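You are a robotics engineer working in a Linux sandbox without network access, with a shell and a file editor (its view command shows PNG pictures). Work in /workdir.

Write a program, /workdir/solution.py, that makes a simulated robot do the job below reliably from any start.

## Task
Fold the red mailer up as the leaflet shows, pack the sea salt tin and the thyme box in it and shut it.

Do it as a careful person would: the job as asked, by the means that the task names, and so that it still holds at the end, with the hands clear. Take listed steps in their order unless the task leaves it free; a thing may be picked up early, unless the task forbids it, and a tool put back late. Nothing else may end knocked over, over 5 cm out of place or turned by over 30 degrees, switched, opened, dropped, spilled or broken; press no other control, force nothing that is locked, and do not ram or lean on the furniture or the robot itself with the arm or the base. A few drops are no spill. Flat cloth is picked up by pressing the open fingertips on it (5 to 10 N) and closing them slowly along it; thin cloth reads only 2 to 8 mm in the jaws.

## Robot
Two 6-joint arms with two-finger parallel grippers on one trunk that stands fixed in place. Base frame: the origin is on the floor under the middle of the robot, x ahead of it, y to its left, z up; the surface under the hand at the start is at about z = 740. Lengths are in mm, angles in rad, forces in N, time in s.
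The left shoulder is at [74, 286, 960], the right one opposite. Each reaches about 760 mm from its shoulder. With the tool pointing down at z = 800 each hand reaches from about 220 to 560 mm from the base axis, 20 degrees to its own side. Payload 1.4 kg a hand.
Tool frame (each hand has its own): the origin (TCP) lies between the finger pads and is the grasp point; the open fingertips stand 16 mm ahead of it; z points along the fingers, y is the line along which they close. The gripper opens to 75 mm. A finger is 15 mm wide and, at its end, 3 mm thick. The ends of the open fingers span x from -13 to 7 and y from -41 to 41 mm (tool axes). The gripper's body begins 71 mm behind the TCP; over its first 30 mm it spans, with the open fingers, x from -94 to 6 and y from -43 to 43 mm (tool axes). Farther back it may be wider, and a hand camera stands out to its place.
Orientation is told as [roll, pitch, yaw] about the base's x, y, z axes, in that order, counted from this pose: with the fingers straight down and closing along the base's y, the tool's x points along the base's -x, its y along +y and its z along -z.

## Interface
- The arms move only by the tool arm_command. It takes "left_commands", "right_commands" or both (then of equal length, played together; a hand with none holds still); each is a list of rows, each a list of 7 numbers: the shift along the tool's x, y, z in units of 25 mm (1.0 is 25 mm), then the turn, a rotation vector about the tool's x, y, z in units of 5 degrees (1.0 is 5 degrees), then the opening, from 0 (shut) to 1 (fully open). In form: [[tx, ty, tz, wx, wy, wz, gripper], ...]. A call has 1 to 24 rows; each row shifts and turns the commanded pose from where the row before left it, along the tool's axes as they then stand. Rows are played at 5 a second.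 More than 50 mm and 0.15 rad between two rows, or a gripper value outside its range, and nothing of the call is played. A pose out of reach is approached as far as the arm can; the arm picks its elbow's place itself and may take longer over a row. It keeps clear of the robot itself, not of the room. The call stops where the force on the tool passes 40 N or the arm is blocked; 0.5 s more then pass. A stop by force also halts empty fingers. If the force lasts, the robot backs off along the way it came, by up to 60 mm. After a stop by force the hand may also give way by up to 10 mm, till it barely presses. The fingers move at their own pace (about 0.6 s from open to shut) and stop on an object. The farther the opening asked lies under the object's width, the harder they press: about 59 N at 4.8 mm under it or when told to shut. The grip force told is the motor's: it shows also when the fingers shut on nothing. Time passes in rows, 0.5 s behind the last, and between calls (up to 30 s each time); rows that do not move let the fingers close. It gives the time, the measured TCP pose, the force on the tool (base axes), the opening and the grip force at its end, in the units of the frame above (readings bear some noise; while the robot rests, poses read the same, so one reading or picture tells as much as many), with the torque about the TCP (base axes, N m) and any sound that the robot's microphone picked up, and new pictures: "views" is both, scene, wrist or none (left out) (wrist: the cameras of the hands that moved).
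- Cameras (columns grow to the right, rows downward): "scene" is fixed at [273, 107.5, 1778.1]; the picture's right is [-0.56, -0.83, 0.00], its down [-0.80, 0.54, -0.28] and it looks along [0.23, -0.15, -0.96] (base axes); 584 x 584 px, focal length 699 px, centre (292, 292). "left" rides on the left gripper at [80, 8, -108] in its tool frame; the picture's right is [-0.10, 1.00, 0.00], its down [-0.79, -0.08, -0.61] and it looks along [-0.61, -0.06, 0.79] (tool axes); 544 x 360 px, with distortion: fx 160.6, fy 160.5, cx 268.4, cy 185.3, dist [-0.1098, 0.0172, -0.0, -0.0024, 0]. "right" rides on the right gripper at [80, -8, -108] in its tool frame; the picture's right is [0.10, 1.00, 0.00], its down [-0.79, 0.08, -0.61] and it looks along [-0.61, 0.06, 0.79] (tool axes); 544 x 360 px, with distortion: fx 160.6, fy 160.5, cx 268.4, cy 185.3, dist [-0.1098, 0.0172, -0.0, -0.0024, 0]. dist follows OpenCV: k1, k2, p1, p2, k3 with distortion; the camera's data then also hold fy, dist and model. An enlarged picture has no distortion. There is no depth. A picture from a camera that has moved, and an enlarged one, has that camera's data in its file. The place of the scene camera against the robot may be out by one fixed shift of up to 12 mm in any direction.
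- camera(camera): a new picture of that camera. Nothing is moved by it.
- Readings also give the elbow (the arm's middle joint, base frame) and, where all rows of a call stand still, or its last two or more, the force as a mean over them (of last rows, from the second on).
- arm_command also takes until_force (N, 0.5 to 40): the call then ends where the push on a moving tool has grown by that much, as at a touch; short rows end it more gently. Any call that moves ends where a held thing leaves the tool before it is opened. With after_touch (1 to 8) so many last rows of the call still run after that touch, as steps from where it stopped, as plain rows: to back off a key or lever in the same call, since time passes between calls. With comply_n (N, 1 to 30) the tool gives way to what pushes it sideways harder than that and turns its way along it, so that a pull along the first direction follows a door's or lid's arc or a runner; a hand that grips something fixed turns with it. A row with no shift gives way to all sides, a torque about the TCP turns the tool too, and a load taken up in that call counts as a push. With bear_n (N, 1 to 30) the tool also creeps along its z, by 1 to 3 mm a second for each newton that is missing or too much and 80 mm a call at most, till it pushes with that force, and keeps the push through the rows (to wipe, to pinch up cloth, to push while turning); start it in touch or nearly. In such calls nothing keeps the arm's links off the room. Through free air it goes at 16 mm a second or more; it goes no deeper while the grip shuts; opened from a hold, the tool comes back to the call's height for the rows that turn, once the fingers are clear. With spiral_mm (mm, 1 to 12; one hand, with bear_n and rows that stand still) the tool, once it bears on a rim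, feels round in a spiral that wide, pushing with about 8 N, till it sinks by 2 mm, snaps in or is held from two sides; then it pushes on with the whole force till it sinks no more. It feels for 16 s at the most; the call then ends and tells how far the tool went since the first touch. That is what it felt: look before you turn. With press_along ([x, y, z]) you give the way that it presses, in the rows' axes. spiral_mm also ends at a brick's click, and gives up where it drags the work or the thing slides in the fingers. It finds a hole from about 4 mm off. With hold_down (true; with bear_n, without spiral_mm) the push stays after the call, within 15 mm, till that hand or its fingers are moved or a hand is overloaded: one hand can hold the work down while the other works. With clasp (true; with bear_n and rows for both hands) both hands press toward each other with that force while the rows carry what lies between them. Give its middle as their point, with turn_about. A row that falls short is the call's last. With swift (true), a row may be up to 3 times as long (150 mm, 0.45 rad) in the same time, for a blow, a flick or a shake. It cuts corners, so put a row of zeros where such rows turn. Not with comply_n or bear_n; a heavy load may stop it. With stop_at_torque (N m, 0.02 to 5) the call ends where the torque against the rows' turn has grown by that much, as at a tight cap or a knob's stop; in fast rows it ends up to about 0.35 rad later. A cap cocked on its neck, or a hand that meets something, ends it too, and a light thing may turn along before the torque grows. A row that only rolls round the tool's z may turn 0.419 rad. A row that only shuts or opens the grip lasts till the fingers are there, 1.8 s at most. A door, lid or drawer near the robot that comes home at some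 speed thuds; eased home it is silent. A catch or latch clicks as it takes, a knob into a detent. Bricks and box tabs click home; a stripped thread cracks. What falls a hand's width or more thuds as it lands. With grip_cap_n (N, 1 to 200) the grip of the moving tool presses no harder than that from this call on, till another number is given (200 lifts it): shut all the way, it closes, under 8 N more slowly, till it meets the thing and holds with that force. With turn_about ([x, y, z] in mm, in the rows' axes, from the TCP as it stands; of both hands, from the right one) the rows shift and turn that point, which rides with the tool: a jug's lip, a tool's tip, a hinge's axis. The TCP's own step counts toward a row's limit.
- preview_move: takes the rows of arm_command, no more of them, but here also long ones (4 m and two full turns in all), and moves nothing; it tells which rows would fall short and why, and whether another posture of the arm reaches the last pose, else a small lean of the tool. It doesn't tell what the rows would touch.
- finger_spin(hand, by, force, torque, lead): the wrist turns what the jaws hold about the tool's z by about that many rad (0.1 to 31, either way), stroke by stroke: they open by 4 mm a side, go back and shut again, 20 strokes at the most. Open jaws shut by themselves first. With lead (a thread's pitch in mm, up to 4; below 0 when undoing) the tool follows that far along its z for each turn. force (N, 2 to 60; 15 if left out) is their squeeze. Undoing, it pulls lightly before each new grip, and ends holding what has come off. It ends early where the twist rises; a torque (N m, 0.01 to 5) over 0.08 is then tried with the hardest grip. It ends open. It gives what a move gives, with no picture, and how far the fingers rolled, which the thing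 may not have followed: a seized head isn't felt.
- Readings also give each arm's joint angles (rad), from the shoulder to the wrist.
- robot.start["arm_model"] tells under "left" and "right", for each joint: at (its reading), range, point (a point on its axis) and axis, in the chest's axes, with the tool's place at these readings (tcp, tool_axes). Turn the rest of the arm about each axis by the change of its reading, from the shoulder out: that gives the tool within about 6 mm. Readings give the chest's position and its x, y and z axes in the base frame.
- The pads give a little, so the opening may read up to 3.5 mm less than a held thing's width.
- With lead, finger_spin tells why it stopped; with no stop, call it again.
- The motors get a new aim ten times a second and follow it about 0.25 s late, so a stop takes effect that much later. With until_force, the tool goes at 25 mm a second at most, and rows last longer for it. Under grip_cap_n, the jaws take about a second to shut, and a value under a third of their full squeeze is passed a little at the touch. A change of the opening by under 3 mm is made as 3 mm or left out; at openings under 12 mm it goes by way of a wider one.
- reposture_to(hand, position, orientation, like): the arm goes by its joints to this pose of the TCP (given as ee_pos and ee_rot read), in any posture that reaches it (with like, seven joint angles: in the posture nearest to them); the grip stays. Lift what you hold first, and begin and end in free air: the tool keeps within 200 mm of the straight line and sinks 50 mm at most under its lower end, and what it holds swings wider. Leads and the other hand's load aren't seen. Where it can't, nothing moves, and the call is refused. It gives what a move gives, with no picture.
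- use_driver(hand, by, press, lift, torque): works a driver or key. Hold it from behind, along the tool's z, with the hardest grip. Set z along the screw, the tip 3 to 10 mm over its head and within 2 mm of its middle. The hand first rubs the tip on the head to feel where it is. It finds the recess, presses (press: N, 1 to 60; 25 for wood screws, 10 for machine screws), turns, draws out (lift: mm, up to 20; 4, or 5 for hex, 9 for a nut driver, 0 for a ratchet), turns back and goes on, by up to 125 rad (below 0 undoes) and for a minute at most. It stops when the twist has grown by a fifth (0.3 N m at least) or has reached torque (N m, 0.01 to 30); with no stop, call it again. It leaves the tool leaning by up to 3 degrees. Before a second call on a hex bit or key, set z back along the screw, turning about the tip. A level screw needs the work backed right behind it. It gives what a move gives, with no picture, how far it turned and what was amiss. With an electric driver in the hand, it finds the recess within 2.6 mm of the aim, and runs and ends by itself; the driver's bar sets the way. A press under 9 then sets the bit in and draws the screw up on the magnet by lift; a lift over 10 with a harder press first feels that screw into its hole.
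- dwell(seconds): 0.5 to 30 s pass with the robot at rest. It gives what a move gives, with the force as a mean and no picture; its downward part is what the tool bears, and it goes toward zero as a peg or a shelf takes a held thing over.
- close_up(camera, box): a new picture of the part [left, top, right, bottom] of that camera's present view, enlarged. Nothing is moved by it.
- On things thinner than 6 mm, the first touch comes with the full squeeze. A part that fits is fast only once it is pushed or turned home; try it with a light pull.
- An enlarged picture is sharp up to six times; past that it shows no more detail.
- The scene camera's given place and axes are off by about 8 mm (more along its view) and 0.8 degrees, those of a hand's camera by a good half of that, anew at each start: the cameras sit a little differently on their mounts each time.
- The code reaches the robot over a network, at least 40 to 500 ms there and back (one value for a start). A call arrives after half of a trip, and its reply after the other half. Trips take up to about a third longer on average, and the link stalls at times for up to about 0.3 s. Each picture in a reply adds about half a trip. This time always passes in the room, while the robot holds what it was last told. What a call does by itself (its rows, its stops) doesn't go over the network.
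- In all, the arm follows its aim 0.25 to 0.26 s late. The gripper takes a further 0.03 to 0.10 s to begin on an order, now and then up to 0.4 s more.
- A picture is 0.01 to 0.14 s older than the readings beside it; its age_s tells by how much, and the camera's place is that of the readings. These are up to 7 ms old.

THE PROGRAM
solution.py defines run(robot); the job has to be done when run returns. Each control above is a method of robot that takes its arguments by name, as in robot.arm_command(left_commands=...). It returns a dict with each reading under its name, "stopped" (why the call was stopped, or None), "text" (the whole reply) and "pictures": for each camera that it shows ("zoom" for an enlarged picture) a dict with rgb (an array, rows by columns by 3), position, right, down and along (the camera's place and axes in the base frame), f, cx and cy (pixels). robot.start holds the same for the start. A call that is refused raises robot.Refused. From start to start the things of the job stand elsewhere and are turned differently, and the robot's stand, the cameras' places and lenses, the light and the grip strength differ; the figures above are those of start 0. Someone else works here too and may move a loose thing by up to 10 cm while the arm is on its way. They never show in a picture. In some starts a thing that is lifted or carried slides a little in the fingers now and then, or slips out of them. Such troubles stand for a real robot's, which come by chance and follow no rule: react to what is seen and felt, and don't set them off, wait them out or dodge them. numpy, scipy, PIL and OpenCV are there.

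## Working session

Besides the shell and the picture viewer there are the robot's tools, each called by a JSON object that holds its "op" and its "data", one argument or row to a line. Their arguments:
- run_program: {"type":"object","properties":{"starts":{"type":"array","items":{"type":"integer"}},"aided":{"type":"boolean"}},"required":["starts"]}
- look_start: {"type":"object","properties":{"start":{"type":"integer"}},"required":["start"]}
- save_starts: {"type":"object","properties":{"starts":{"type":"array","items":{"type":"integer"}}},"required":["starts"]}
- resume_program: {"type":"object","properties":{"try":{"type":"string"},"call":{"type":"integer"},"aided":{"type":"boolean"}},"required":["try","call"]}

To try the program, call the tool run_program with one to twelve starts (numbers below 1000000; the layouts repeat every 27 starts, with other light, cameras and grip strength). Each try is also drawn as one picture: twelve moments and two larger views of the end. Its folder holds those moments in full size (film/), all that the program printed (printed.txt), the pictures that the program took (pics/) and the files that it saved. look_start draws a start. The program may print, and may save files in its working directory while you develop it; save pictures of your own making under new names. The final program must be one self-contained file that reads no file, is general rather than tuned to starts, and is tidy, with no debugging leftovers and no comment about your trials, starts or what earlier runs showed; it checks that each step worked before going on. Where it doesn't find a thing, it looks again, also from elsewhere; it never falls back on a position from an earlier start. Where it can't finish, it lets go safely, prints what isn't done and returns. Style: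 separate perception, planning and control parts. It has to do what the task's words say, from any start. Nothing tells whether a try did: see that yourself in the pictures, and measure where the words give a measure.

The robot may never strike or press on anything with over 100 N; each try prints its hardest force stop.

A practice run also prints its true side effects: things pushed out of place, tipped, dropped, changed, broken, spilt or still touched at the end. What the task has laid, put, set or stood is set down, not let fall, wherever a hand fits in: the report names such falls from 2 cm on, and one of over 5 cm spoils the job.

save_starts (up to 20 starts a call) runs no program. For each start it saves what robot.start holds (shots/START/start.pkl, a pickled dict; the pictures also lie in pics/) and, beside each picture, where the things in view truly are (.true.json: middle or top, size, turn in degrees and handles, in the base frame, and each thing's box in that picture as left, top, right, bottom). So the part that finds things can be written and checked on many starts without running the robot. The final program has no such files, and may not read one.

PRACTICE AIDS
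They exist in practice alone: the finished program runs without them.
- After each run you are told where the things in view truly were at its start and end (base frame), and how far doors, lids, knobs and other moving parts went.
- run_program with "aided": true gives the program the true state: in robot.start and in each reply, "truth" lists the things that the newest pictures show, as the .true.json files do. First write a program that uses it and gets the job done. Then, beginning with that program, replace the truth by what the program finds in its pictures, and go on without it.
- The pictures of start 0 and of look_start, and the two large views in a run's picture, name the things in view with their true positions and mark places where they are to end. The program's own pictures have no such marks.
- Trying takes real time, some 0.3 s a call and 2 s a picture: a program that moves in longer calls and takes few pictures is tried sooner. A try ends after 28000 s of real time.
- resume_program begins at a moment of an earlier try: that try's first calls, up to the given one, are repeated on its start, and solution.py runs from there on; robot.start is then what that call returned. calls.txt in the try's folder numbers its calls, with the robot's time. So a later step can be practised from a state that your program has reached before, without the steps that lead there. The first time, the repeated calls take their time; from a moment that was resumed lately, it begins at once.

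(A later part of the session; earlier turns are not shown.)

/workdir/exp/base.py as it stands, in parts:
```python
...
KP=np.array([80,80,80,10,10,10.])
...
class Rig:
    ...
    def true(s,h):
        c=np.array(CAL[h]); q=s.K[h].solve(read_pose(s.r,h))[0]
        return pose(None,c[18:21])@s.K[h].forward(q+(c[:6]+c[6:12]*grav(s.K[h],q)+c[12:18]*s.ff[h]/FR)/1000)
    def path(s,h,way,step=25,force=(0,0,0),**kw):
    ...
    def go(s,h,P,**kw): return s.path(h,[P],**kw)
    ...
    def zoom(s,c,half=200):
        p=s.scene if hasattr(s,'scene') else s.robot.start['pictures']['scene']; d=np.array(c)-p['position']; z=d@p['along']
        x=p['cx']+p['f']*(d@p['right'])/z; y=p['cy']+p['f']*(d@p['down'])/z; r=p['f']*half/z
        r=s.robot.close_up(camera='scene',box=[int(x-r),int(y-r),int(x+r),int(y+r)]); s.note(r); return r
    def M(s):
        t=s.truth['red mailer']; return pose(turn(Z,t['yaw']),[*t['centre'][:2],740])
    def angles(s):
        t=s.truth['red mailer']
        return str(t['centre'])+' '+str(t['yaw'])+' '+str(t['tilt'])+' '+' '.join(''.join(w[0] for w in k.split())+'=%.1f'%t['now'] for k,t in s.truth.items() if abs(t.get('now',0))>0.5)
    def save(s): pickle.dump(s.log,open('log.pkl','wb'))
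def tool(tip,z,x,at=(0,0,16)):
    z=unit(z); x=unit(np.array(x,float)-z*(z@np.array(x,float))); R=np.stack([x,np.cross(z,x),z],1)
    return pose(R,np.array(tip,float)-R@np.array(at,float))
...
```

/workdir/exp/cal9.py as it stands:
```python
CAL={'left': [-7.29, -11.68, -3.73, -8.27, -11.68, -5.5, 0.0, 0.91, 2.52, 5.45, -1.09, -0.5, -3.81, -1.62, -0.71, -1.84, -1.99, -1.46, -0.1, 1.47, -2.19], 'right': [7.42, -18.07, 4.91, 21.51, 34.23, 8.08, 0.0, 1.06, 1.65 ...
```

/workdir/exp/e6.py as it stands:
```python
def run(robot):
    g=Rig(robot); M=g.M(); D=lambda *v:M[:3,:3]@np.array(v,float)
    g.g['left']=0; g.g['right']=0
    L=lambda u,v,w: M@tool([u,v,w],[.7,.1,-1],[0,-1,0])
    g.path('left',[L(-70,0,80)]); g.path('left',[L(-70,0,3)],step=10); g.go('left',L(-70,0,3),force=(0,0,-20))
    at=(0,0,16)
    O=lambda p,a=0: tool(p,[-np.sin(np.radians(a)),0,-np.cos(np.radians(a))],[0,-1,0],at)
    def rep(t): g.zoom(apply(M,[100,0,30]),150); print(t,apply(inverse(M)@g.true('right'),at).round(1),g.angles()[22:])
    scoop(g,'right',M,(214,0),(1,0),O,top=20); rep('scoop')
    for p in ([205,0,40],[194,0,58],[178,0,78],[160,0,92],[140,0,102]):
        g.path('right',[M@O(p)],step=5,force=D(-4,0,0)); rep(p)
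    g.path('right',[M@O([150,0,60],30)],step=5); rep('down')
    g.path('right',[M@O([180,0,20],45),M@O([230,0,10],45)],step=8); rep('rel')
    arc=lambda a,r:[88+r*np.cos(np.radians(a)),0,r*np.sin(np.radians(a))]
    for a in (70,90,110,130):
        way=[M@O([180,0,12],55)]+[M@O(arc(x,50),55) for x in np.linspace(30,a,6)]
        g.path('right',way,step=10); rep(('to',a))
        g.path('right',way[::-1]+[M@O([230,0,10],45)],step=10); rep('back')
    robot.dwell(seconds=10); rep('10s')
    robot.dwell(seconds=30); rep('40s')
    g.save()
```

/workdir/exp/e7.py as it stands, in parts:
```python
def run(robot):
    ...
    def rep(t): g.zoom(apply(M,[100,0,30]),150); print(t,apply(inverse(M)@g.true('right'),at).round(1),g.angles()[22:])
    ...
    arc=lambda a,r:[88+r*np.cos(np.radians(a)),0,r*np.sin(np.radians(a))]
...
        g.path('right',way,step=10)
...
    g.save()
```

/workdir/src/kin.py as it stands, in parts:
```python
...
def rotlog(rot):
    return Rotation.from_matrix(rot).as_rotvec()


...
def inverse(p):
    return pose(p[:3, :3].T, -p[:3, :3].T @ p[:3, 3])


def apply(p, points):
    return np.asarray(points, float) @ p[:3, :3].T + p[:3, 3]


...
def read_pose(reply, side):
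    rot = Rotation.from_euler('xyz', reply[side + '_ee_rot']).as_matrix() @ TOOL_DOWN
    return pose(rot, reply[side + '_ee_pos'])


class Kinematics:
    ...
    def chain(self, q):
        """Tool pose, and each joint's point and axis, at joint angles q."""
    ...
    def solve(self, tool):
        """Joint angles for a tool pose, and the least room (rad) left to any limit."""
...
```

{"op": "run_program", "data": {
  "starts": [9],
  "aided": true
}}

```text
start 9: the program ran to its end; ended at 119 s after 44 calls; force stops 0; side effects: kit box is still touched; picture: runs/014_start9/film.png
truly, at the start (base frame, mm): red mailer middle [419.0, -27.0, 741.0], turned -90.0 degrees; sea salt tin middle [388.0, 271.0, 749.0], turned 149.0 degrees; red mailer inside top [423.0, -27.0, 743.0], turned -90.0 degrees; thyme box middle [570.0, -241.0, 749.0], turned -82.0 degrees; grooved side middle [339.0, -555.0, 764.0], turned 90.0 degrees; red mailer left front ear middle [337.0, 81.0, 741.0], turned to -0.0 degrees (shut 90.0, open 0.0); grooved side middle [410.0, -555.0, 764.0], turned -90.0 degrees; red mailer left inner wall middle [419.0, 159.0, 741.0], turned to 0.0 degrees (shut 90.0, open 0.0); red mailer left wall top middle [419.0, 126.0, 741.0], turned to 0.0 degrees (shut 90.0, open 0.0); red mailer left outer wall middle [419.0, 92.0, 741.0], turned to -0.0 degrees (shut 90.0, open 0.0); red mailer front wall middle [336.0, -27.0, 741.0], turned to 0.0 degrees (shut 90.0, open 0.0); red mailer left back ear middle [501.0, 81.0, 741.0], turned to 0.0 degrees (shut 90.0, open 0.0); carved tile middle [499.0, -540.0, 748.0], turned -96.0 degrees; carved tile middle [499.0, -620.0, 748.0], turned -86.0 degrees; red mailer back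 wall middle [502.0, -27.0, 741.0], turned to -0.0 degrees (shut 90.0, open 0.0); red mailer right inner wall middle [419.0, -213.0, 741.0], turned to 0.0 degrees (shut 90.0, open 0.0)
truly, at the end (base frame, mm): red mailer middle [419.0, -27.0, 741.0], turned -90.0 degrees; sea salt tin middle [388.0, 271.0, 749.0], turned 149.0 degrees; red mailer inside top [423.0, -27.0, 743.0], turned -90.0 degrees; thyme box middle [570.0, -241.0, 749.0], turned -82.0 degrees; red mailer left outer wall middle [419.0, 92.0, 741.0], turned to 0.0 degrees (shut 90.0, open 0.0); red mailer left wall top middle [419.0, 126.0, 742.0], turned to -0.0 degrees (shut 90.0, open 0.0); red mailer left front ear middle [337.0, 81.0, 742.0], turned to 0.0 degrees (shut 90.0, open 0.0); red mailer left back ear middle [501.0, 81.0, 742.0], turned to 0.0 degrees (shut 90.0, open 0.0); red mailer left inner wall middle [419.0, 159.0, 742.0], turned to -0.0 degrees (shut 90.0, open 0.0); red mailer front wall middle [336.0, -27.0, 741.0], turned to 0.0 degrees (shut 90.0, open 0.0); red mailer back wall middle [502.0, -27.0, 741.0], turned to 0.0 degrees (shut 90.0, open 0.0); red mailer right wall top middle [419.0, -139.0, 801.0], turned to 25.3 degrees (shut 90.0, open 0.0); red mailer right outer wall middle [419.0, -127.0, 770.0], turned to 66.4 degrees (shut 90.0, open 0.0); red mailer right inner wall middle [419.0, -138.0, 834.0], turned to 1.2 degrees (shut 90.0, open 0.0); red mailer right back ear middle [501.0, -135.0, 742.0], turned to 0.0 degrees (shut 90.0, open 0.0); red mailer right front ear middle [338.0, -135.0, 742.0], turned to -0.0 degrees (shut 90.0, open 0.0)
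truly, parts that move: red mailer left front ear turns from 90 (shut) to 0 (open) degrees: -0 at the start, -0 to -0 on the way, 0 at the end; red mailer left inner wall turns from 90 (shut) to 0 (open) degrees: 0 at the start, 0 to 0 on the way, -0 at the end; red mailer left wall top turns from 90 (shut) to 0 (open) degrees: 0 at the start, 0 to 0 on the way, -0 at the end; red mailer left outer wall turns from 90 (shut) to 0 (open) degrees: -0 at the start, -0 to -0 on the way, 0 at the end; red mailer front wall turns from 90 (shut) to 0 (open) degrees: 0 at the start, 0 to 0 on the way, 0 at the end; red mailer left back ear turns from 90 (shut) to 0 (open) degrees: 0 at the start, 0 to 0 on the way, 0 at the end; red mailer back wall turns from 90 (shut) to 0 (open) degrees: -0 at the start, -0 to -0 on the way, 0 at the end; red mailer right inner wall turns from 90 (shut) to 0 (open) degrees: 0 at the start, -1.3 to 14.5 on the way, 1.2 at the end
scoop [213.   -3.6  18.9] -90.0 0 riw=4.5 rwt=4.9 row=4.8
[205, 0, 40] [204.7  -3.7  39.5] -90.0 0 riw=13.1 rwt=13.6 row=6.7
[194, 0, 58] [189.5  -3.3  60.2] -90.0 0 riw=14.5 rwt=29.3 row=10.2
[178, 0, 78] [163.9  -1.3  77.5] -90.0 0 riw=14.4 rwt=49.9 row=14.4
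[160, 0, 92] [145.7  -2.   90.3] -90.0 0 riw=13.0 rwt=53.3 row=24.9
[140, 0, 102] [116.4   0.6 105. ] -90.0 0 riw=-1.0 rwt=23.9 row=4.8
down [153.4  -0.8  56.7] -90.0 0 riw=-1.0 rwt=23.9 row=4.8
rel [232.7  -0.   10. ] -90.0 0 riw=-1.3 rwt=19.4 row=5.7
('to', 70) [110.1  -2.1  38.9] -90.0 0 riw=1.2 rwt=25.4 row=63.3
back [229.1  -2.2   8.7] -90.0 0 riw=1.2 rwt=25.4 row=28.9
('to', 90) [92.3 -1.6 42.5] -90.0 0 riw=1.2 rwt=25.3 row=86.0
back [229.4  -3.1   6.7] -90.0 0 riw=1.2 rwt=25.3 row=41.7
('to', 110) [74.  -3.3 41.5] -90.0 0 riw=1.2 rwt=25.3 row=110.1
back [229.3  -2.5   6.5] -90.0 0 riw=1.2 rwt=25.3 row=54.5
('to', 130) [57.8 -3.4 36. ] -90.0 0 riw=1.2 rwt=25.3 row=131.0
back [228.3  -1.3   8.5] -90.0 0 riw=1.2 rwt=25.3 row=66.4
10s [228.3  -1.3   8.5] -90.0 0 riw=1.2 rwt=25.3 row=66.4
40s [228.3  -1.3   8.5] -90.0 0 riw=1.2 rwt=25.3 row=66.4
```

```bash
cd /workdir
python3 - <<'E'
s=open('exp/e6.py').read()
i=s.index('    for a in (70,90')
s=s[:i]+'''    def force(h='right'):
        q=g.K[h].solve(read_pose(g.r,h))[0]; dq=g.K[h].solve(g.cmd[h])[0]-q; T,p,a=g.K[h].chain(q); J=np.cross(a,(apply(T,[0,0,16])-p)/1000)
        F=np.linalg.lstsq(J/KP[:,None],dq-g.ff[h],rcond=None)[0]; print('    F',M[:3,:3].T@F,dq-g.ff[h],M[:3,:3].T@g.r[h+'_wrist_force'])
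    for a,F in ((150,0),(165,0),(172,10),(175,22)):
        way=[M@O([180,0,12],55)]+[M@O(arc(x,50),min(55,185-x)) for x in np.linspace(30,a,8)]
        g.path('right',way,step=10)
        if F: g.path('right',way[-1:]*4,force=(0,0,-F))
        rep(('to',a)); force()
        g.path('right',way[-1:]*2); g.path('right',way[::-1]+[M@O([180,0,10],45)],step=10); rep('back')
    g.path('right',[M@O([180,0,150],20),M@O([30,0,150],20),M@O([30,0,100],10)]+[M@O(arc(x,100),0) for x in np.linspace(110,45,5)]); rep('open45')
    g.path('right',[M@O(arc(x,100),0) for x in np.linspace(45,110,5)]+[M@O([20,0,100],20)],step=10); rep('back')
    g.path('right',[M@O(arc(x,100),0) for x in np.linspace(110,3,7)]); rep('open0')
    g.path('right',[M@O(arc(x,100),0) for x in np.linspace(3,110,7)]+[M@O([20,0,100],20)],step=10); rep('back')
    g.save()
'''
open('exp/e7.py','w').write(s)
E
cat src/kin.py exp/cal9.py exp/base.py exp/e7.py > solution.py
```

```text
(no output)
```

{"op": "run_program", "data": {
  "starts": [9],
  "aided": true
}}

```text
start 9: the program ran to its end; ended at 123 s after 64 calls; force stops 0; side effects: kit box is still touched; picture: runs/015_start9/film.png
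truly, at the start (base frame, mm): red mailer middle [419.0, -27.0, 741.0], turned -90.0 degrees; sea salt tin middle [388.0, 271.0, 749.0], turned 149.0 degrees; red mailer inside top [423.0, -27.0, 743.0], turned -90.0 degrees; thyme box middle [570.0, -241.0, 749.0], turned -82.0 degrees; grooved side middle [339.0, -555.0, 764.0], turned 90.0 degrees; red mailer left front ear middle [337.0, 81.0, 741.0], turned to -0.0 degrees (shut 90.0, open 0.0); grooved side middle [410.0, -555.0, 764.0], turned -90.0 degrees; red mailer left inner wall middle [419.0, 159.0, 741.0], turned to 0.0 degrees (shut 90.0, open 0.0); red mailer left wall top middle [419.0, 126.0, 741.0], turned to 0.0 degrees (shut 90.0, open 0.0); red mailer left outer wall middle [419.0, 92.0, 741.0], turned to -0.0 degrees (shut 90.0, open 0.0); red mailer front wall middle [336.0, -27.0, 741.0], turned to 0.0 degrees (shut 90.0, open 0.0); red mailer left back ear middle [501.0, 81.0, 741.0], turned to 0.0 degrees (shut 90.0, open 0.0); carved tile middle [499.0, -540.0, 748.0], turned -96.0 degrees; carved tile middle [499.0, -620.0, 748.0], turned -86.0 degrees; red mailer back wall middle [502.0, -27.0, 741.0], turned to -0.0 degrees (shut 90.0, open 0.0); red mailer right inner wall middle [419.0, -213.0, 741.0], turned to 0.0 degrees (shut 90.0, open 0.0)
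truly, at the end (base frame, mm): red mailer middle [419.0, -26.0, 741.0], turned -90.0 degrees; sea salt tin middle [388.0, 271.0, 749.0], turned 149.0 degrees; red mailer inside top [423.0, -26.0, 743.0], turned -90.0 degrees; thyme box middle [570.0, -241.0, 749.0], turned -82.0 degrees; red mailer left outer wall middle [419.0, 93.0, 741.0], turned to 0.0 degrees (shut 90.0, open 0.0); red mailer left wall top middle [419.0, 126.0, 741.0], turned to -0.0 degrees (shut 90.0, open 0.0); red mailer left front ear middle [337.0, 81.0, 742.0], turned to 0.0 degrees (shut 90.0, open 0.0); red mailer left back ear middle [501.0, 82.0, 742.0], turned to 0.0 degrees (shut 90.0, open 0.0); red mailer left inner wall middle [419.0, 160.0, 741.0], turned to -0.0 degrees (shut 90.0, open 0.0); red mailer front wall middle [336.0, -27.0, 741.0], turned to 0.0 degrees (shut 90.0, open 0.0); red mailer back wall middle [502.0, -26.0, 741.0], turned to 0.0 degrees (shut 90.0, open 0.0); red mailer right outer wall middle [419.0, -144.0, 752.0], turned to 20.6 degrees (shut 90.0, open 0.0); red mailer right wall top middle [419.0, -175.0, 765.0], turned to 18.4 degrees (shut 90.0, open 0.0); red mailer right front ear middle [338.0, -135.0, 742.0], turned to 0.0 degrees (shut 90.0, open 0.0); red mailer right back ear middle [501.0, -134.0, 742.0], turned to 0.0 degrees (shut 90.0, open 0.0); red mailer right inner wall middle [419.0, -201.0, 785.0], turned to -1.6 degrees (shut 90.0, open 0.0)
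truly, parts that move: red mailer left front ear turns from 90 (shut) to 0 (open) degrees: -0 at the start, -0 to -0 on the way, 0 at the end; red mailer left inner wall turns from 90 (shut) to 0 (open) degrees: 0 at the start, 0 to 0 on the way, -0 at the end; red mailer left wall top turns from 90 (shut) to 0 (open) degrees: 0 at the start, 0 to 0 on the way, -0 at the end; red mailer left outer wall turns from 90 (shut) to 0 (open) degrees: -0 at the start, -0 to -0 on the way, 0 at the end; red mailer front wall turns from 90 (shut) to 0 (open) degrees: 0 at the start, 0 to 0 on the way, 0 at the end; red mailer left back ear turns from 90 (shut) to 0 (open) degrees: 0 at the start, 0 to 0 on the way, 0 at the end; red mailer back wall turns from 90 (shut) to 0 (open) degrees: -0 at the start, -0 to -0 on the way, 0 at the end; red mailer right inner wall turns from 90 (shut) to 0 (open) degrees: 0 at the start, -4.4 to 14.6 on the way, -1.6 at the end
scoop [212.7  -3.7  18. ] -90.0 0 riw=4.3 rwt=4.7 row=4.6
[205, 0, 40] [204.8  -3.3  39.2] -90.0 0 riw=12.5 rwt=13.0 row=6.9
[194, 0, 58] [189.6  -3.3  60.1] -90.0 0 riw=14.6 rwt=29.1 row=10.3
[178, 0, 78] [164.6  -1.7  77.2] -90.0 0 riw=14.4 rwt=49.4 row=14.4
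[160, 0, 92] [145.7  -1.8  90.2] -90.0 0 riw=13.4 rwt=52.6 row=25.4
[140, 0, 102] [116.9   1.2 105.3] -90.0 0 riw=-1.1 rwt=24.3 row=6.6
down [153.4  -1.   57.5] -90.0 0 riw=-1.0 rwt=24.3 row=6.6
rel [232.2   0.8  10.3] -90.0 0 riw=-1.3 rwt=19.7 row=7.1
('to', 150) [51.9 -1.2 29.6] -90.0 0 riw=1.2 rwt=25.8 row=139.9
    F [-3.42   0.724 -3.788] [ 0.019  0.01   0.001 -0.033  0.007  0.004] [ 5.1 -1.9 -1.8]
back [175.7  -3.1   8.2] -90.0 0 riw=1.2 rwt=25.8 row=78.4
('to', 165) [49.4 -2.6 29.8] -90.0 0 riw=1.2 rwt=25.8 row=141.4
    F [-4.691  1.043 -8.902] [ 0.024  0.037  0.006 -0.07   0.012  0.005] [ 9.  -8.2 11.7]
back [176.3  -2.4   9.8] -90.0 0 riw=1.2 rwt=25.8 row=83.1
('to', 172) [51.4 -5.1 27.2] -90.0 0 riw=1.2 rwt=25.8 row=142.0
    F [ -5.033   0.972 -20.281] [ 0.015  0.086  0.053 -0.119  0.044 -0.008] [ 6.  -3.5 20. ]
back [175.9  -0.9  10.1] -90.0 0 riw=1.2 rwt=25.8 row=84.4
('to', 175) [51.2 -5.9 20.7] -90.0 0 riw=1.2 rwt=25.8 row=142.5
    F [ -3.541   0.5   -30.5  ] [ 0.014  0.133  0.087 -0.137  0.1   -0.016] [ 4.8 -1.2 31.5]
back [175.5  -0.6  11.6] -90.0 0 riw=1.2 rwt=25.8 row=84.9
open45 [158.7  -2.5  64.9] -90.0 0 riw=-0.6 rwt=20.1 row=33.0
back [24.1 -2.1 92. ] -90.0 0 riw=-0.6 rwt=20.0 row=56.7
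open0 [188.8  -2.3   5. ] -90.0 0 riw=-4.4 rwt=8.0
back [25.8 -3.5 92.5] -90.0 0 riw=-1.6 rwt=18.4 row=20.6
```

```bash
cd /workdir
cat > exp/e8.py <<'E'
def run(robot):
    g=Rig(robot); M=g.M(); D=lambda *v:M[:3,:3]@np.array(v,float)
    g.g['right']=0
    L=lambda u,v,w: M@tool([u,v,w],[.6,0,-1],[-1,0,0])
    g.path('left',[L(-10,50,80)]); g.path('left',[L(-10,50,3)],step=10); g.go('left',L(-10,50,3),force=(0,0,-5))
    g.go('left',L(-37,-10,3),force=(0,0,-5),step=10); g.go('left',L(-37,-10,40)); g.zoom(M[:3,3]); print('drag',g.angles()); M=g.M()
    g.path('left',[L(-50,0,40)]); g.path('left',[L(-50,0,3)],step=10); g.go('left',L(-50,0,3),force=(0,0,-20))
    at=(0,0,16)
    def rep(t,c=(20,-100,10),pic=1):
        if pic: g.zoom(apply(M,c),110)
        print(t,apply(inverse(M)@g.true('right'),at).round(1),np.degrees(rotlog(g.aim['right'][:3,:3].T@g.true('right')[:3,:3])).round(),g.angles()[22:] if pic else '')
    arc=lambda a,r:[25,-52.5-r*np.cos(np.radians(a)),r*np.sin(np.radians(a))]
    for t0 in (0,-12):
        O=lambda p,a=t0: M@tool(p,[0,np.sin(np.radians(a)),-np.cos(np.radians(a))],[1,0,0])
        g.path('right',[O([25,-121,40])]); g.path('right',[O([25,-119,-1.5])],step=6); rep('down',pic=0)
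        g.go('right',O([25,-113,-1.5]),force=D(0,2,0),step=2); rep('2N',pic=0)
        g.path('right',[O([25,-113,-1.5])]*3,force=D(0,7,-1)); rep('7N',pic=0)
        for w in (1,4,9): g.path('right',[O([25,-113,w])],force=D(0,7,0),step=1); rep(w)
        for a in (18,28,38): g.path('right',[O(arc(a,60.5),t0-a/3)],force=D(0,6*np.cos(np.radians(a-20)),-6*np.sin(np.radians(a-20))),step=3); rep(a)
        g.path('right',[O([25,-130,40])]); rep('rel')
        if g.truth['front wall']['now']>4: break
    O=lambda p,a=-8: M@tool(p,[-np.sin(np.radians(a)),.45,-np.cos(np.radians(a))],[0,-1,0],(6,0,16)); at=(6,0,16); c=(70,150,10)
    g.path('right',[O([136,170,100]),O([136,170,40])]); g.path('right',[O([134,170,-1.5])],step=6); rep('down',pic=0)
    g.go('right',O([129,170,-1.5]),force=D(-2,0,0),step=2); g.path('right',[O([129,170,-1.5])]*3,force=D(-4,0,0)); rep('4N',c)
    for w in (2,10,25,45,65): g.path('right',[O([129-w*w/1000,52+np.sqrt(118**2-w*w),w])],force=D(-3.5,0,0),step=1 if w<11 else 4); rep(w,c)
    g.path('right',[O([170,170,60])]); rep('rel',c); print(g.angles())
    g.save()
E
cat src/kin.py exp/cal9.py exp/base.py exp/e8.py > solution.py
```

```text
(no output)
```

{"op": "run_program", "data": {
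  "starts": [9],
  "aided": true
}}

```text
start 9: the program ran to its end; ended at 72 s after 62 calls; force stops 1, the hardest at 40 N; side effects: kit box is still touched; picture: runs/016_start9/film.png
truly, at the start (base frame, mm): red mailer middle [419.0, -27.0, 741.0], turned -90.0 degrees; sea salt tin middle [388.0, 271.0, 749.0], turned 149.0 degrees; red mailer inside top [423.0, -27.0, 743.0], turned -90.0 degrees; thyme box middle [570.0, -241.0, 749.0], turned -82.0 degrees; grooved side middle [339.0, -555.0, 764.0], turned 90.0 degrees; red mailer left front ear middle [337.0, 81.0, 741.0], turned to -0.0 degrees (shut 90.0, open 0.0); grooved side middle [410.0, -555.0, 764.0], turned -90.0 degrees; red mailer left inner wall middle [419.0, 159.0, 741.0], turned to 0.0 degrees (shut 90.0, open 0.0); red mailer left wall top middle [419.0, 126.0, 741.0], turned to 0.0 degrees (shut 90.0, open 0.0); red mailer left outer wall middle [419.0, 92.0, 741.0], turned to -0.0 degrees (shut 90.0, open 0.0); red mailer front wall middle [336.0, -27.0, 741.0], turned to 0.0 degrees (shut 90.0, open 0.0); red mailer left back ear middle [501.0, 81.0, 741.0], turned to 0.0 degrees (shut 90.0, open 0.0); carved tile middle [499.0, -540.0, 748.0], turned -96.0 degrees; carved tile middle [499.0, -620.0, 748.0], turned -86.0 degrees; red mailer back wall middle [502.0, -27.0, 741.0], turned to -0.0 degrees (shut 90.0, open 0.0); red mailer right inner wall middle [419.0, -213.0, 741.0], turned to 0.0 degrees (shut 90.0, open 0.0)
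truly, at the end (base frame, mm): red mailer middle [382.0, -9.0, 741.0], turned -90.0 degrees; sea salt tin middle [388.0, 271.0, 749.0], turned 149.0 degrees; red mailer inside top [386.0, -9.0, 743.0], turned -90.0 degrees; thyme box middle [570.0, -241.0, 749.0], turned -82.0 degrees; red mailer right front ear middle [300.0, -117.0, 742.0], turned to 0.0 degrees (shut 90.0, open 0.0); red mailer left outer wall middle [383.0, 110.0, 742.0], turned to 0.0 degrees (shut 90.0, open 0.0); red mailer right outer wall middle [382.0, -128.0, 742.0], turned to 0.0 degrees (shut 90.0, open 0.0); red mailer left wall top middle [383.0, 144.0, 742.0], turned to -0.0 degrees (shut 90.0, open 0.0); red mailer left front ear middle [301.0, 99.0, 742.0], turned to 0.0 degrees (shut 90.0, open 0.0); red mailer left back ear middle [464.0, 98.0, 742.0], turned to 0.0 degrees (shut 90.0, open 0.0); red mailer right wall top middle [382.0, -162.0, 742.0], turned to -0.0 degrees (shut 90.0, open 0.0); red mailer front wall middle [300.0, -9.0, 742.0], turned to 0.0 degrees (shut 90.0, open 0.0); red mailer back wall middle [465.0, -9.0, 742.0], turned to 0.0 degrees (shut 90.0, open 0.0); red mailer right inner wall middle [382.0, -195.0, 742.0], turned to -0.0 degrees (shut 90.0, open 0.0); red mailer left inner wall middle [383.0, 177.0, 742.0], turned to -0.0 degrees (shut 90.0, open 0.0); red mailer right back ear middle [464.0, -117.0, 742.0], turned to 0.0 degrees (shut 90.0, open 0.0)
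truly, parts that move: red mailer left front ear turns from 90 (shut) to 0 (open) degrees: -0 at the start, -0 to -0 on the way, 0 at the end; red mailer left inner wall turns from 90 (shut) to 0 (open) degrees: 0 at the start, 0 to 0 on the way, -0 at the end; red mailer left wall top turns from 90 (shut) to 0 (open) degrees: 0 at the start, 0 to 0 on the way, -0 at the end; red mailer left outer wall turns from 90 (shut) to 0 (open) degrees: -0 at the start, -0 to -0 on the way, 0 at the end; red mailer front wall turns from 90 (shut) to 0 (open) degrees: 0 at the start, 0 to 0 on the way, 0 at the end; red mailer left back ear turns from 90 (shut) to 0 (open) degrees: 0 at the start, 0 to 0 on the way, 0 at the end; red mailer back wall turns from 90 (shut) to 0 (open) degrees: -0 at the start, -0 to -0 on the way, 0 at the end; red mailer right inner wall turns from 90 (shut) to 0 (open) degrees: 0 at the start, 0 to 0 on the way, -0 at the end
.] 
1 [  31.4 -117.7   -0.7] [-1.  0.  1.] 90.0 0 
4 [  31.7 -117.3   -0.4] [-1.  0.  1.] 90.0 0 
9 [  32.1 -117.4   -0. ] [-1.  0.  1.] 90.0 0 
18 [  32.1 -118.5    0.1] [3. 1. 0.] 90.0 0 
28 [  32.1 -118.5    0.1] [6. 1. 0.] 90.0 0 
38 [  32.1 -118.5    0.1] [10.  1.  0.] 90.0 0 
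rel [  42.9 -165.3   -5.3] [1. 4. 0.] 90.0 0 
  >> ['the right forearm leant on something, up to 8 N']
down [  41.1 -153.1  -36.6] [0. 2. 1.] 
  >> ['the right forearm leant on something, up to 6 N']
2N [  41.8 -153.6  -36.8] [0. 2. 1.] 
  >> ['the right forearm leant on something, up to 6 N']
7N [  41.8 -153.5  -36.8] [0. 2. 1.] 
  >> ['the right forearm leant on something, up to 6 N']
1 [  43.5 -152.8  -35.7] [-0.  3.  1.] 90.0 0 
4 [  43.6 -152.5  -35.2] [-0.  3.  1.] 90.0 0 
9 [  45.9 -153.6  -33.1] [-0.  3.  1.] 90.0 0 
  >> ['the right forearm leant on something, up to 7 N']
18 [  44.6 -162.8  -27.6] [2. 3. 1.] 90.0 0 
  >> ['the right forearm leant on something, up to 7 N']
28 [  44.5 -162.8  -27.5] [5. 3. 1.] 90.0 0 
  >> ['the right forearm leant on something, up to 7 N']
38 [  44.4 -162.7  -27.5] [9. 3. 1.] 90.0 0 
  >> ['the right forearm leant on something, up to 7 N']
rel [  48.5 -192.4  -25.2] [-2.  5.  2.] 90.0 0 
STOP stopped in row 14 (right hand): the force on the tool passed its limit at 40 N (the readings are from after the stop); the commanded pose is now the measured one
  >> ['the right forearm leant on something, up to 15 N', 'stops so far: 1, the hardest at 40 N', 'stopped in row 14 (right hand): the force on the tool passed its limit at 40 N (the readings are from after the stop); the commanded pose is now the measured one']
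  >> ['stops so far: 1, the hardest at 40 N']
down [  66.9 -155.8   -9.2] [-28.  33. -33.] 
  >> ['stops so far: 1, the hardest at 40 N']
  >> ['stops so far: 1, the hardest at 40 N']
4N [  59.4 -159.6  -11.4] [-29.  32. -32.] 90.0 0 
  >> ['stops so far: 1, the hardest at 40 N']
2 [  54.2 -147.4   -2.5] [-30.  31. -31.] 90.0 0 
  >> ['stops so far: 1, the hardest at 40 N']
10 [  56.2 -144.6    4. ] [-29.  32. -31.] 90.0 0 
  >> ['stops so far: 1, the hardest at 40 N']
25 [  55.9 -137.9   16.9] [-29.  32. -31.] 90.0 0 
  >> ['stops so far: 1, the hardest at 40 N']
45 [  68.3 -142.2   31.9] [-29.  34. -32.] 90.0 0 
  >> ['stops so far: 1, the hardest at 40 N']
65 [  72.  -139.2   51.9] [-29.  34. -32.] 90.0 0 
  >> ['stops so far: 1, the hardest at 40 N']
rel [103.6 -93.5  12.7] [-28.  32. -33.] 90.0 0 
[382.0, -9.0, 741.0] -90.0 0
```

```bash
cd /workdir; ls; cat src/kin.py; cat src/blank.py
```

```text
exp
mont.py
pics
runs
shots
solution.py
src
start0
import cv2
import numpy as np
from scipy.spatial.transform import Rotation

# ---------------------------------------------------------------- geometry

X, Y, Z = np.eye(3)


def unit(v):
    v = np.asarray(v, float)
    return v / np.linalg.norm(v)


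def rotvec(v):
    """Rotation matrix of a rotation vector."""
    x, y, z = v
    angle = np.sqrt(x * x + y * y + z * z)
    if angle < 1e-12:
        return np.eye(3)
    k = np.array([[0, -z, y], [z, 0, -x], [-y, x, 0]]) / angle
    return np.eye(3) + np.sin(angle) * k + (1 - np.cos(angle)) * k @ k


def rotlog(rot):
    return Rotation.from_matrix(rot).as_rotvec()


def turn(axis, degrees):
    return rotvec(unit(axis) * np.radians(degrees))


def pose(rot=None, pos=(0, 0, 0)):
    out = np.eye(4)
    if rot is not None:
        out[:3, :3] = rot
    out[:3, 3] = pos
    return out


def inverse(p):
    return pose(p[:3, :3].T, -p[:3, :3].T @ p[:3, 3])


def apply(p, points):
    return np.asarray(points, float) @ p[:3, :3].T + p[:3, 3]


def about(point, rot):
    """The pose that turns space by rot about a point."""
    point = np.asarray(point, float)
    return pose(rot, point - rot @ point)


TOOL_DOWN = np.diag([-1.0, 1.0, -1.0])


def read_pose(reply, side):
    rot = Rotation.from_euler('xyz', reply[side + '_ee_rot']).as_matrix() @ TOOL_DOWN
    return pose(rot, reply[side + '_ee_pos'])


class Kinematics:
    """Forward and closed-form inverse kinematics of one arm."""

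    USED = [0, 1, 3, 4, 5, 6]

    def __init__(self, model, chest):
        self.at = np.array(model['at'])[self.USED]
        self.range = np.array(model['range'])[self.USED]
        self.points = np.array(model['point'])[self.USED] + chest
        self.axes = np.array(model['axis'])[self.USED]
        self.tool = pose(Rotation.from_matrix(np.array(model['tool_axes']).T).as_matrix(),
                         np.array(model['tcp']) + chest)
        upright = np.array([0, 0, 0, 0, np.pi / 2, 0])
        self.tool, self.points, self.axes = self.chain(upright)
        self.at = upright
        base, shoulder, elbow, pitch, yaw, roll = self.points
        self.base = np.array([base[0], base[1], shoulder[2]])
        self.offset = shoulder[0] - base[0]
        self.upper = np.linalg.norm(elbow - shoulder)
        self.fore = np.linalg.norm(pitch - elbow)
        self.crook = np.arctan2(pitch[0] - elbow[0], pitch[2] - elbow[2])
        self.link = yaw[2] - pitch[2]
        self.wrist = apply(inverse(self.tool), [roll[0], roll[1], yaw[2]])

    def chain(self, q):
        """Tool pose, and each joint's point and axis, at joint angles q."""
        total, points, axes = np.eye(4), [], []
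        for point, axis, change in zip(self.points, self.axes, q - self.at):
            points.append(apply(total, point))
            axes.append(total[:3, :3] @ axis)
            total = total @ about(point, rotvec(unit(axis) * change))
        return total @ self.tool, np.array(points), np.array(axes)

    def forward(self, q):
        return self.chain(q)[0]

    def solve(self, tool):
        """Joint angles for a tool pose, and the least room (rad) left to any limit."""
        wrist = apply(tool, self.wrist) - self.base
        heading = np.arctan2(wrist[1], wrist[0])
        radial = np.array([np.cos(heading), np.sin(heading), 0])
        across = np.array([-radial[1], radial[0], 0])
        along = tool[:3, 2]
        pitch = np.arctan2(along @ radial, along[2]) % (2 * np.pi)
        out = np.hypot(wrist[0], wrist[1]) - self.offset - self.link * np.sin(pitch)
        up = wrist[2] - self.link * np.cos(pitch)
        cosine = (out ** 2 + up ** 2 - self.upper ** 2 - self.fore ** 2) / (2 * self.upper * self.fore)
        bend = np.arccos(np.clip(cosine, -1, 1))
        q = np.zeros(6)
        q[0] = heading * np.sign(self.axes[0][2])
        q[1] = np.arctan2(out, up) - np.arctan2(self.fore * np.sin(bend), self.upper + self.fore * np.cos(bend))
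        q[2] = bend - self.crook
        q[3] = pitch - q[1] - q[2]
        q[4] = np.pi / 2 - np.arcsin(np.clip(along @ across, -1, 1)) * np.sign(self.axes[4][0])
        rest = self.forward(q)[:3, :3].T @ tool[:3, :3]
        q[5] = np.arctan2(rest[1, 0], rest[0, 0]) * np.sign(self.axes[5][2])
        room = min((q - self.range[:, 0]).min(), (self.range[:, 1] - q).min(), bend if cosine < 1 else 1 - cosine)
        return q, room


# ---------------------------------------------------------------- the mailer
# Mailer frame: origin under the middle of its floor, u to the right, v toward the lid, w up.

BOARD = 3.0

# name: (parent, point on the crease, direction of the crease, outline), all in the flat blank.
CENTRAL = {
    'floor': (None, None, None, [(88.2, -52.5), (88.2, 52.5)]),
    'front': ('floor', (0, -52.5), (-1, 0), [(0, -101.6), (6, -103.4), (9.7, -107.3), (11, -112.5),
                                            (85, -112.5), (85, -52.5)]),
    'back': ('floor', (0, 52.5), (1, 0), [(85, 52.5), (85, 113.6)]),
    'lid': ('back', (0, 113.6), (1, 0), [(77, 113.6), (77, 215.2)]),
    'tuck': ('lid', (0, 215.2), (1, 0), [(72.1, 215.2), (72.1, 247.6), (70.5, 255.5), (66.3, 262.2),
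                                        (58.4, 267.6), (50.2, 269.2)]),
}
LATERAL = {
    'outer': ('floor', (88.2, 0), (0, -1), [(88.2, -52.3), (93.3, -53.7), (149.3, -53.7), (149.3, 53.7),
                                           (93.3, 53.7), (88.2, 52.3)]),
    'top': ('outer', (149.3, 0), (0, -1), [(149.3, -49.4), (156, -49.1), (156, 49.1), (149.3, 49.4)]),
    'inner': ('top', (156, 0), (0, -1), [(156, -49.1), (214, -46.4), (214, 46.4), (156, 49.1)]),
    'front_ear': ('front', (85, 0), (0, -1), [(85, -110.6), (107.3, -109.3), (132.6, -94.9), (132.6, -59.6),
                                             (128.8, -55.8), (85, -55.8)]),
    'back_ear': ('back', (85, 0), (0, -1), [(85, 55.8), (128.8, 55.8), (132.6, 59.6), (132.6, 94.9),
                                           (107.3, 109.3), (85, 110.6)]),
    'wing': ('lid', (77, 0), (0, -1), [(77, 116.3), (85.5, 117.4), (94.3, 121), (103.3, 127.4), (110.8, 134.6),
                                      (120, 146), (128.1, 158.4), (128.1, 189.5), (77, 208)]),
}


def all_panels():
    """Both halves of the blank; the panels of the sides are named (name, -1) and (name, 1)."""
    panels = {}
    for name, (parent, point, axis, half) in CENTRAL.items():
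        outline = half + [(-u, v) for u, v in half[::-1] if u]
        panels[name] = (parent, point, axis, np.array(outline, float))
    for name, (parent, point, axis, outline) in LATERAL.items():
        for s in (-1, 1):
            panels[name, s] = (parent if parent in CENTRAL else (parent, s), (s * point[0], 0), (0, s * axis[1]),
                               np.array([(s * u, v) for u, v in outline[::s]], float))
    return panels


PANELS = all_panels()


def panel_poses(angles):
    """For each panel the pose that takes it from the flat blank to its folded place (angles in degrees)."""
    poses = {'floor': np.eye(4)}
    for name, (parent, point, axis, _) in PANELS.items():
        if parent:
            poses[name] = poses[parent] @ about((*point, BOARD / 2), turn((*axis, 0), angles.get(name, 0)))
    return poses


def cut_edges(spacing):
    """Points on the cut edges of the flat blank: their panels, places and outward normals."""
    names, points, normals = [], [], []
    outlines = [panel[3].astype(np.float32) for panel in PANELS.values()]
    for name, panel in PANELS.items():
        for a, b in zip(panel[3], np.roll(panel[3], -1, 0)):
            count = int(np.linalg.norm(b - a) / spacing)
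            normal = unit([b[1] - a[1], a[0] - b[0]])
            for k in range(count):
                point = a + (b - a) * (k + 0.5) / count
                beside = [tuple(point + normal * reach) for reach in (1, 5)]
                on_tab = abs(point[0]) > 213 and 14 < abs(point[1]) < 40
                if not on_tab and all(cv2.pointPolygonTest(o, p, False) < 0 for o in outlines for p in beside):
                    names.append(name)
                    points.append((*point, BOARD))
                    normals.append((*normal, 0))
    return names, np.array(points), np.array(normals)
```

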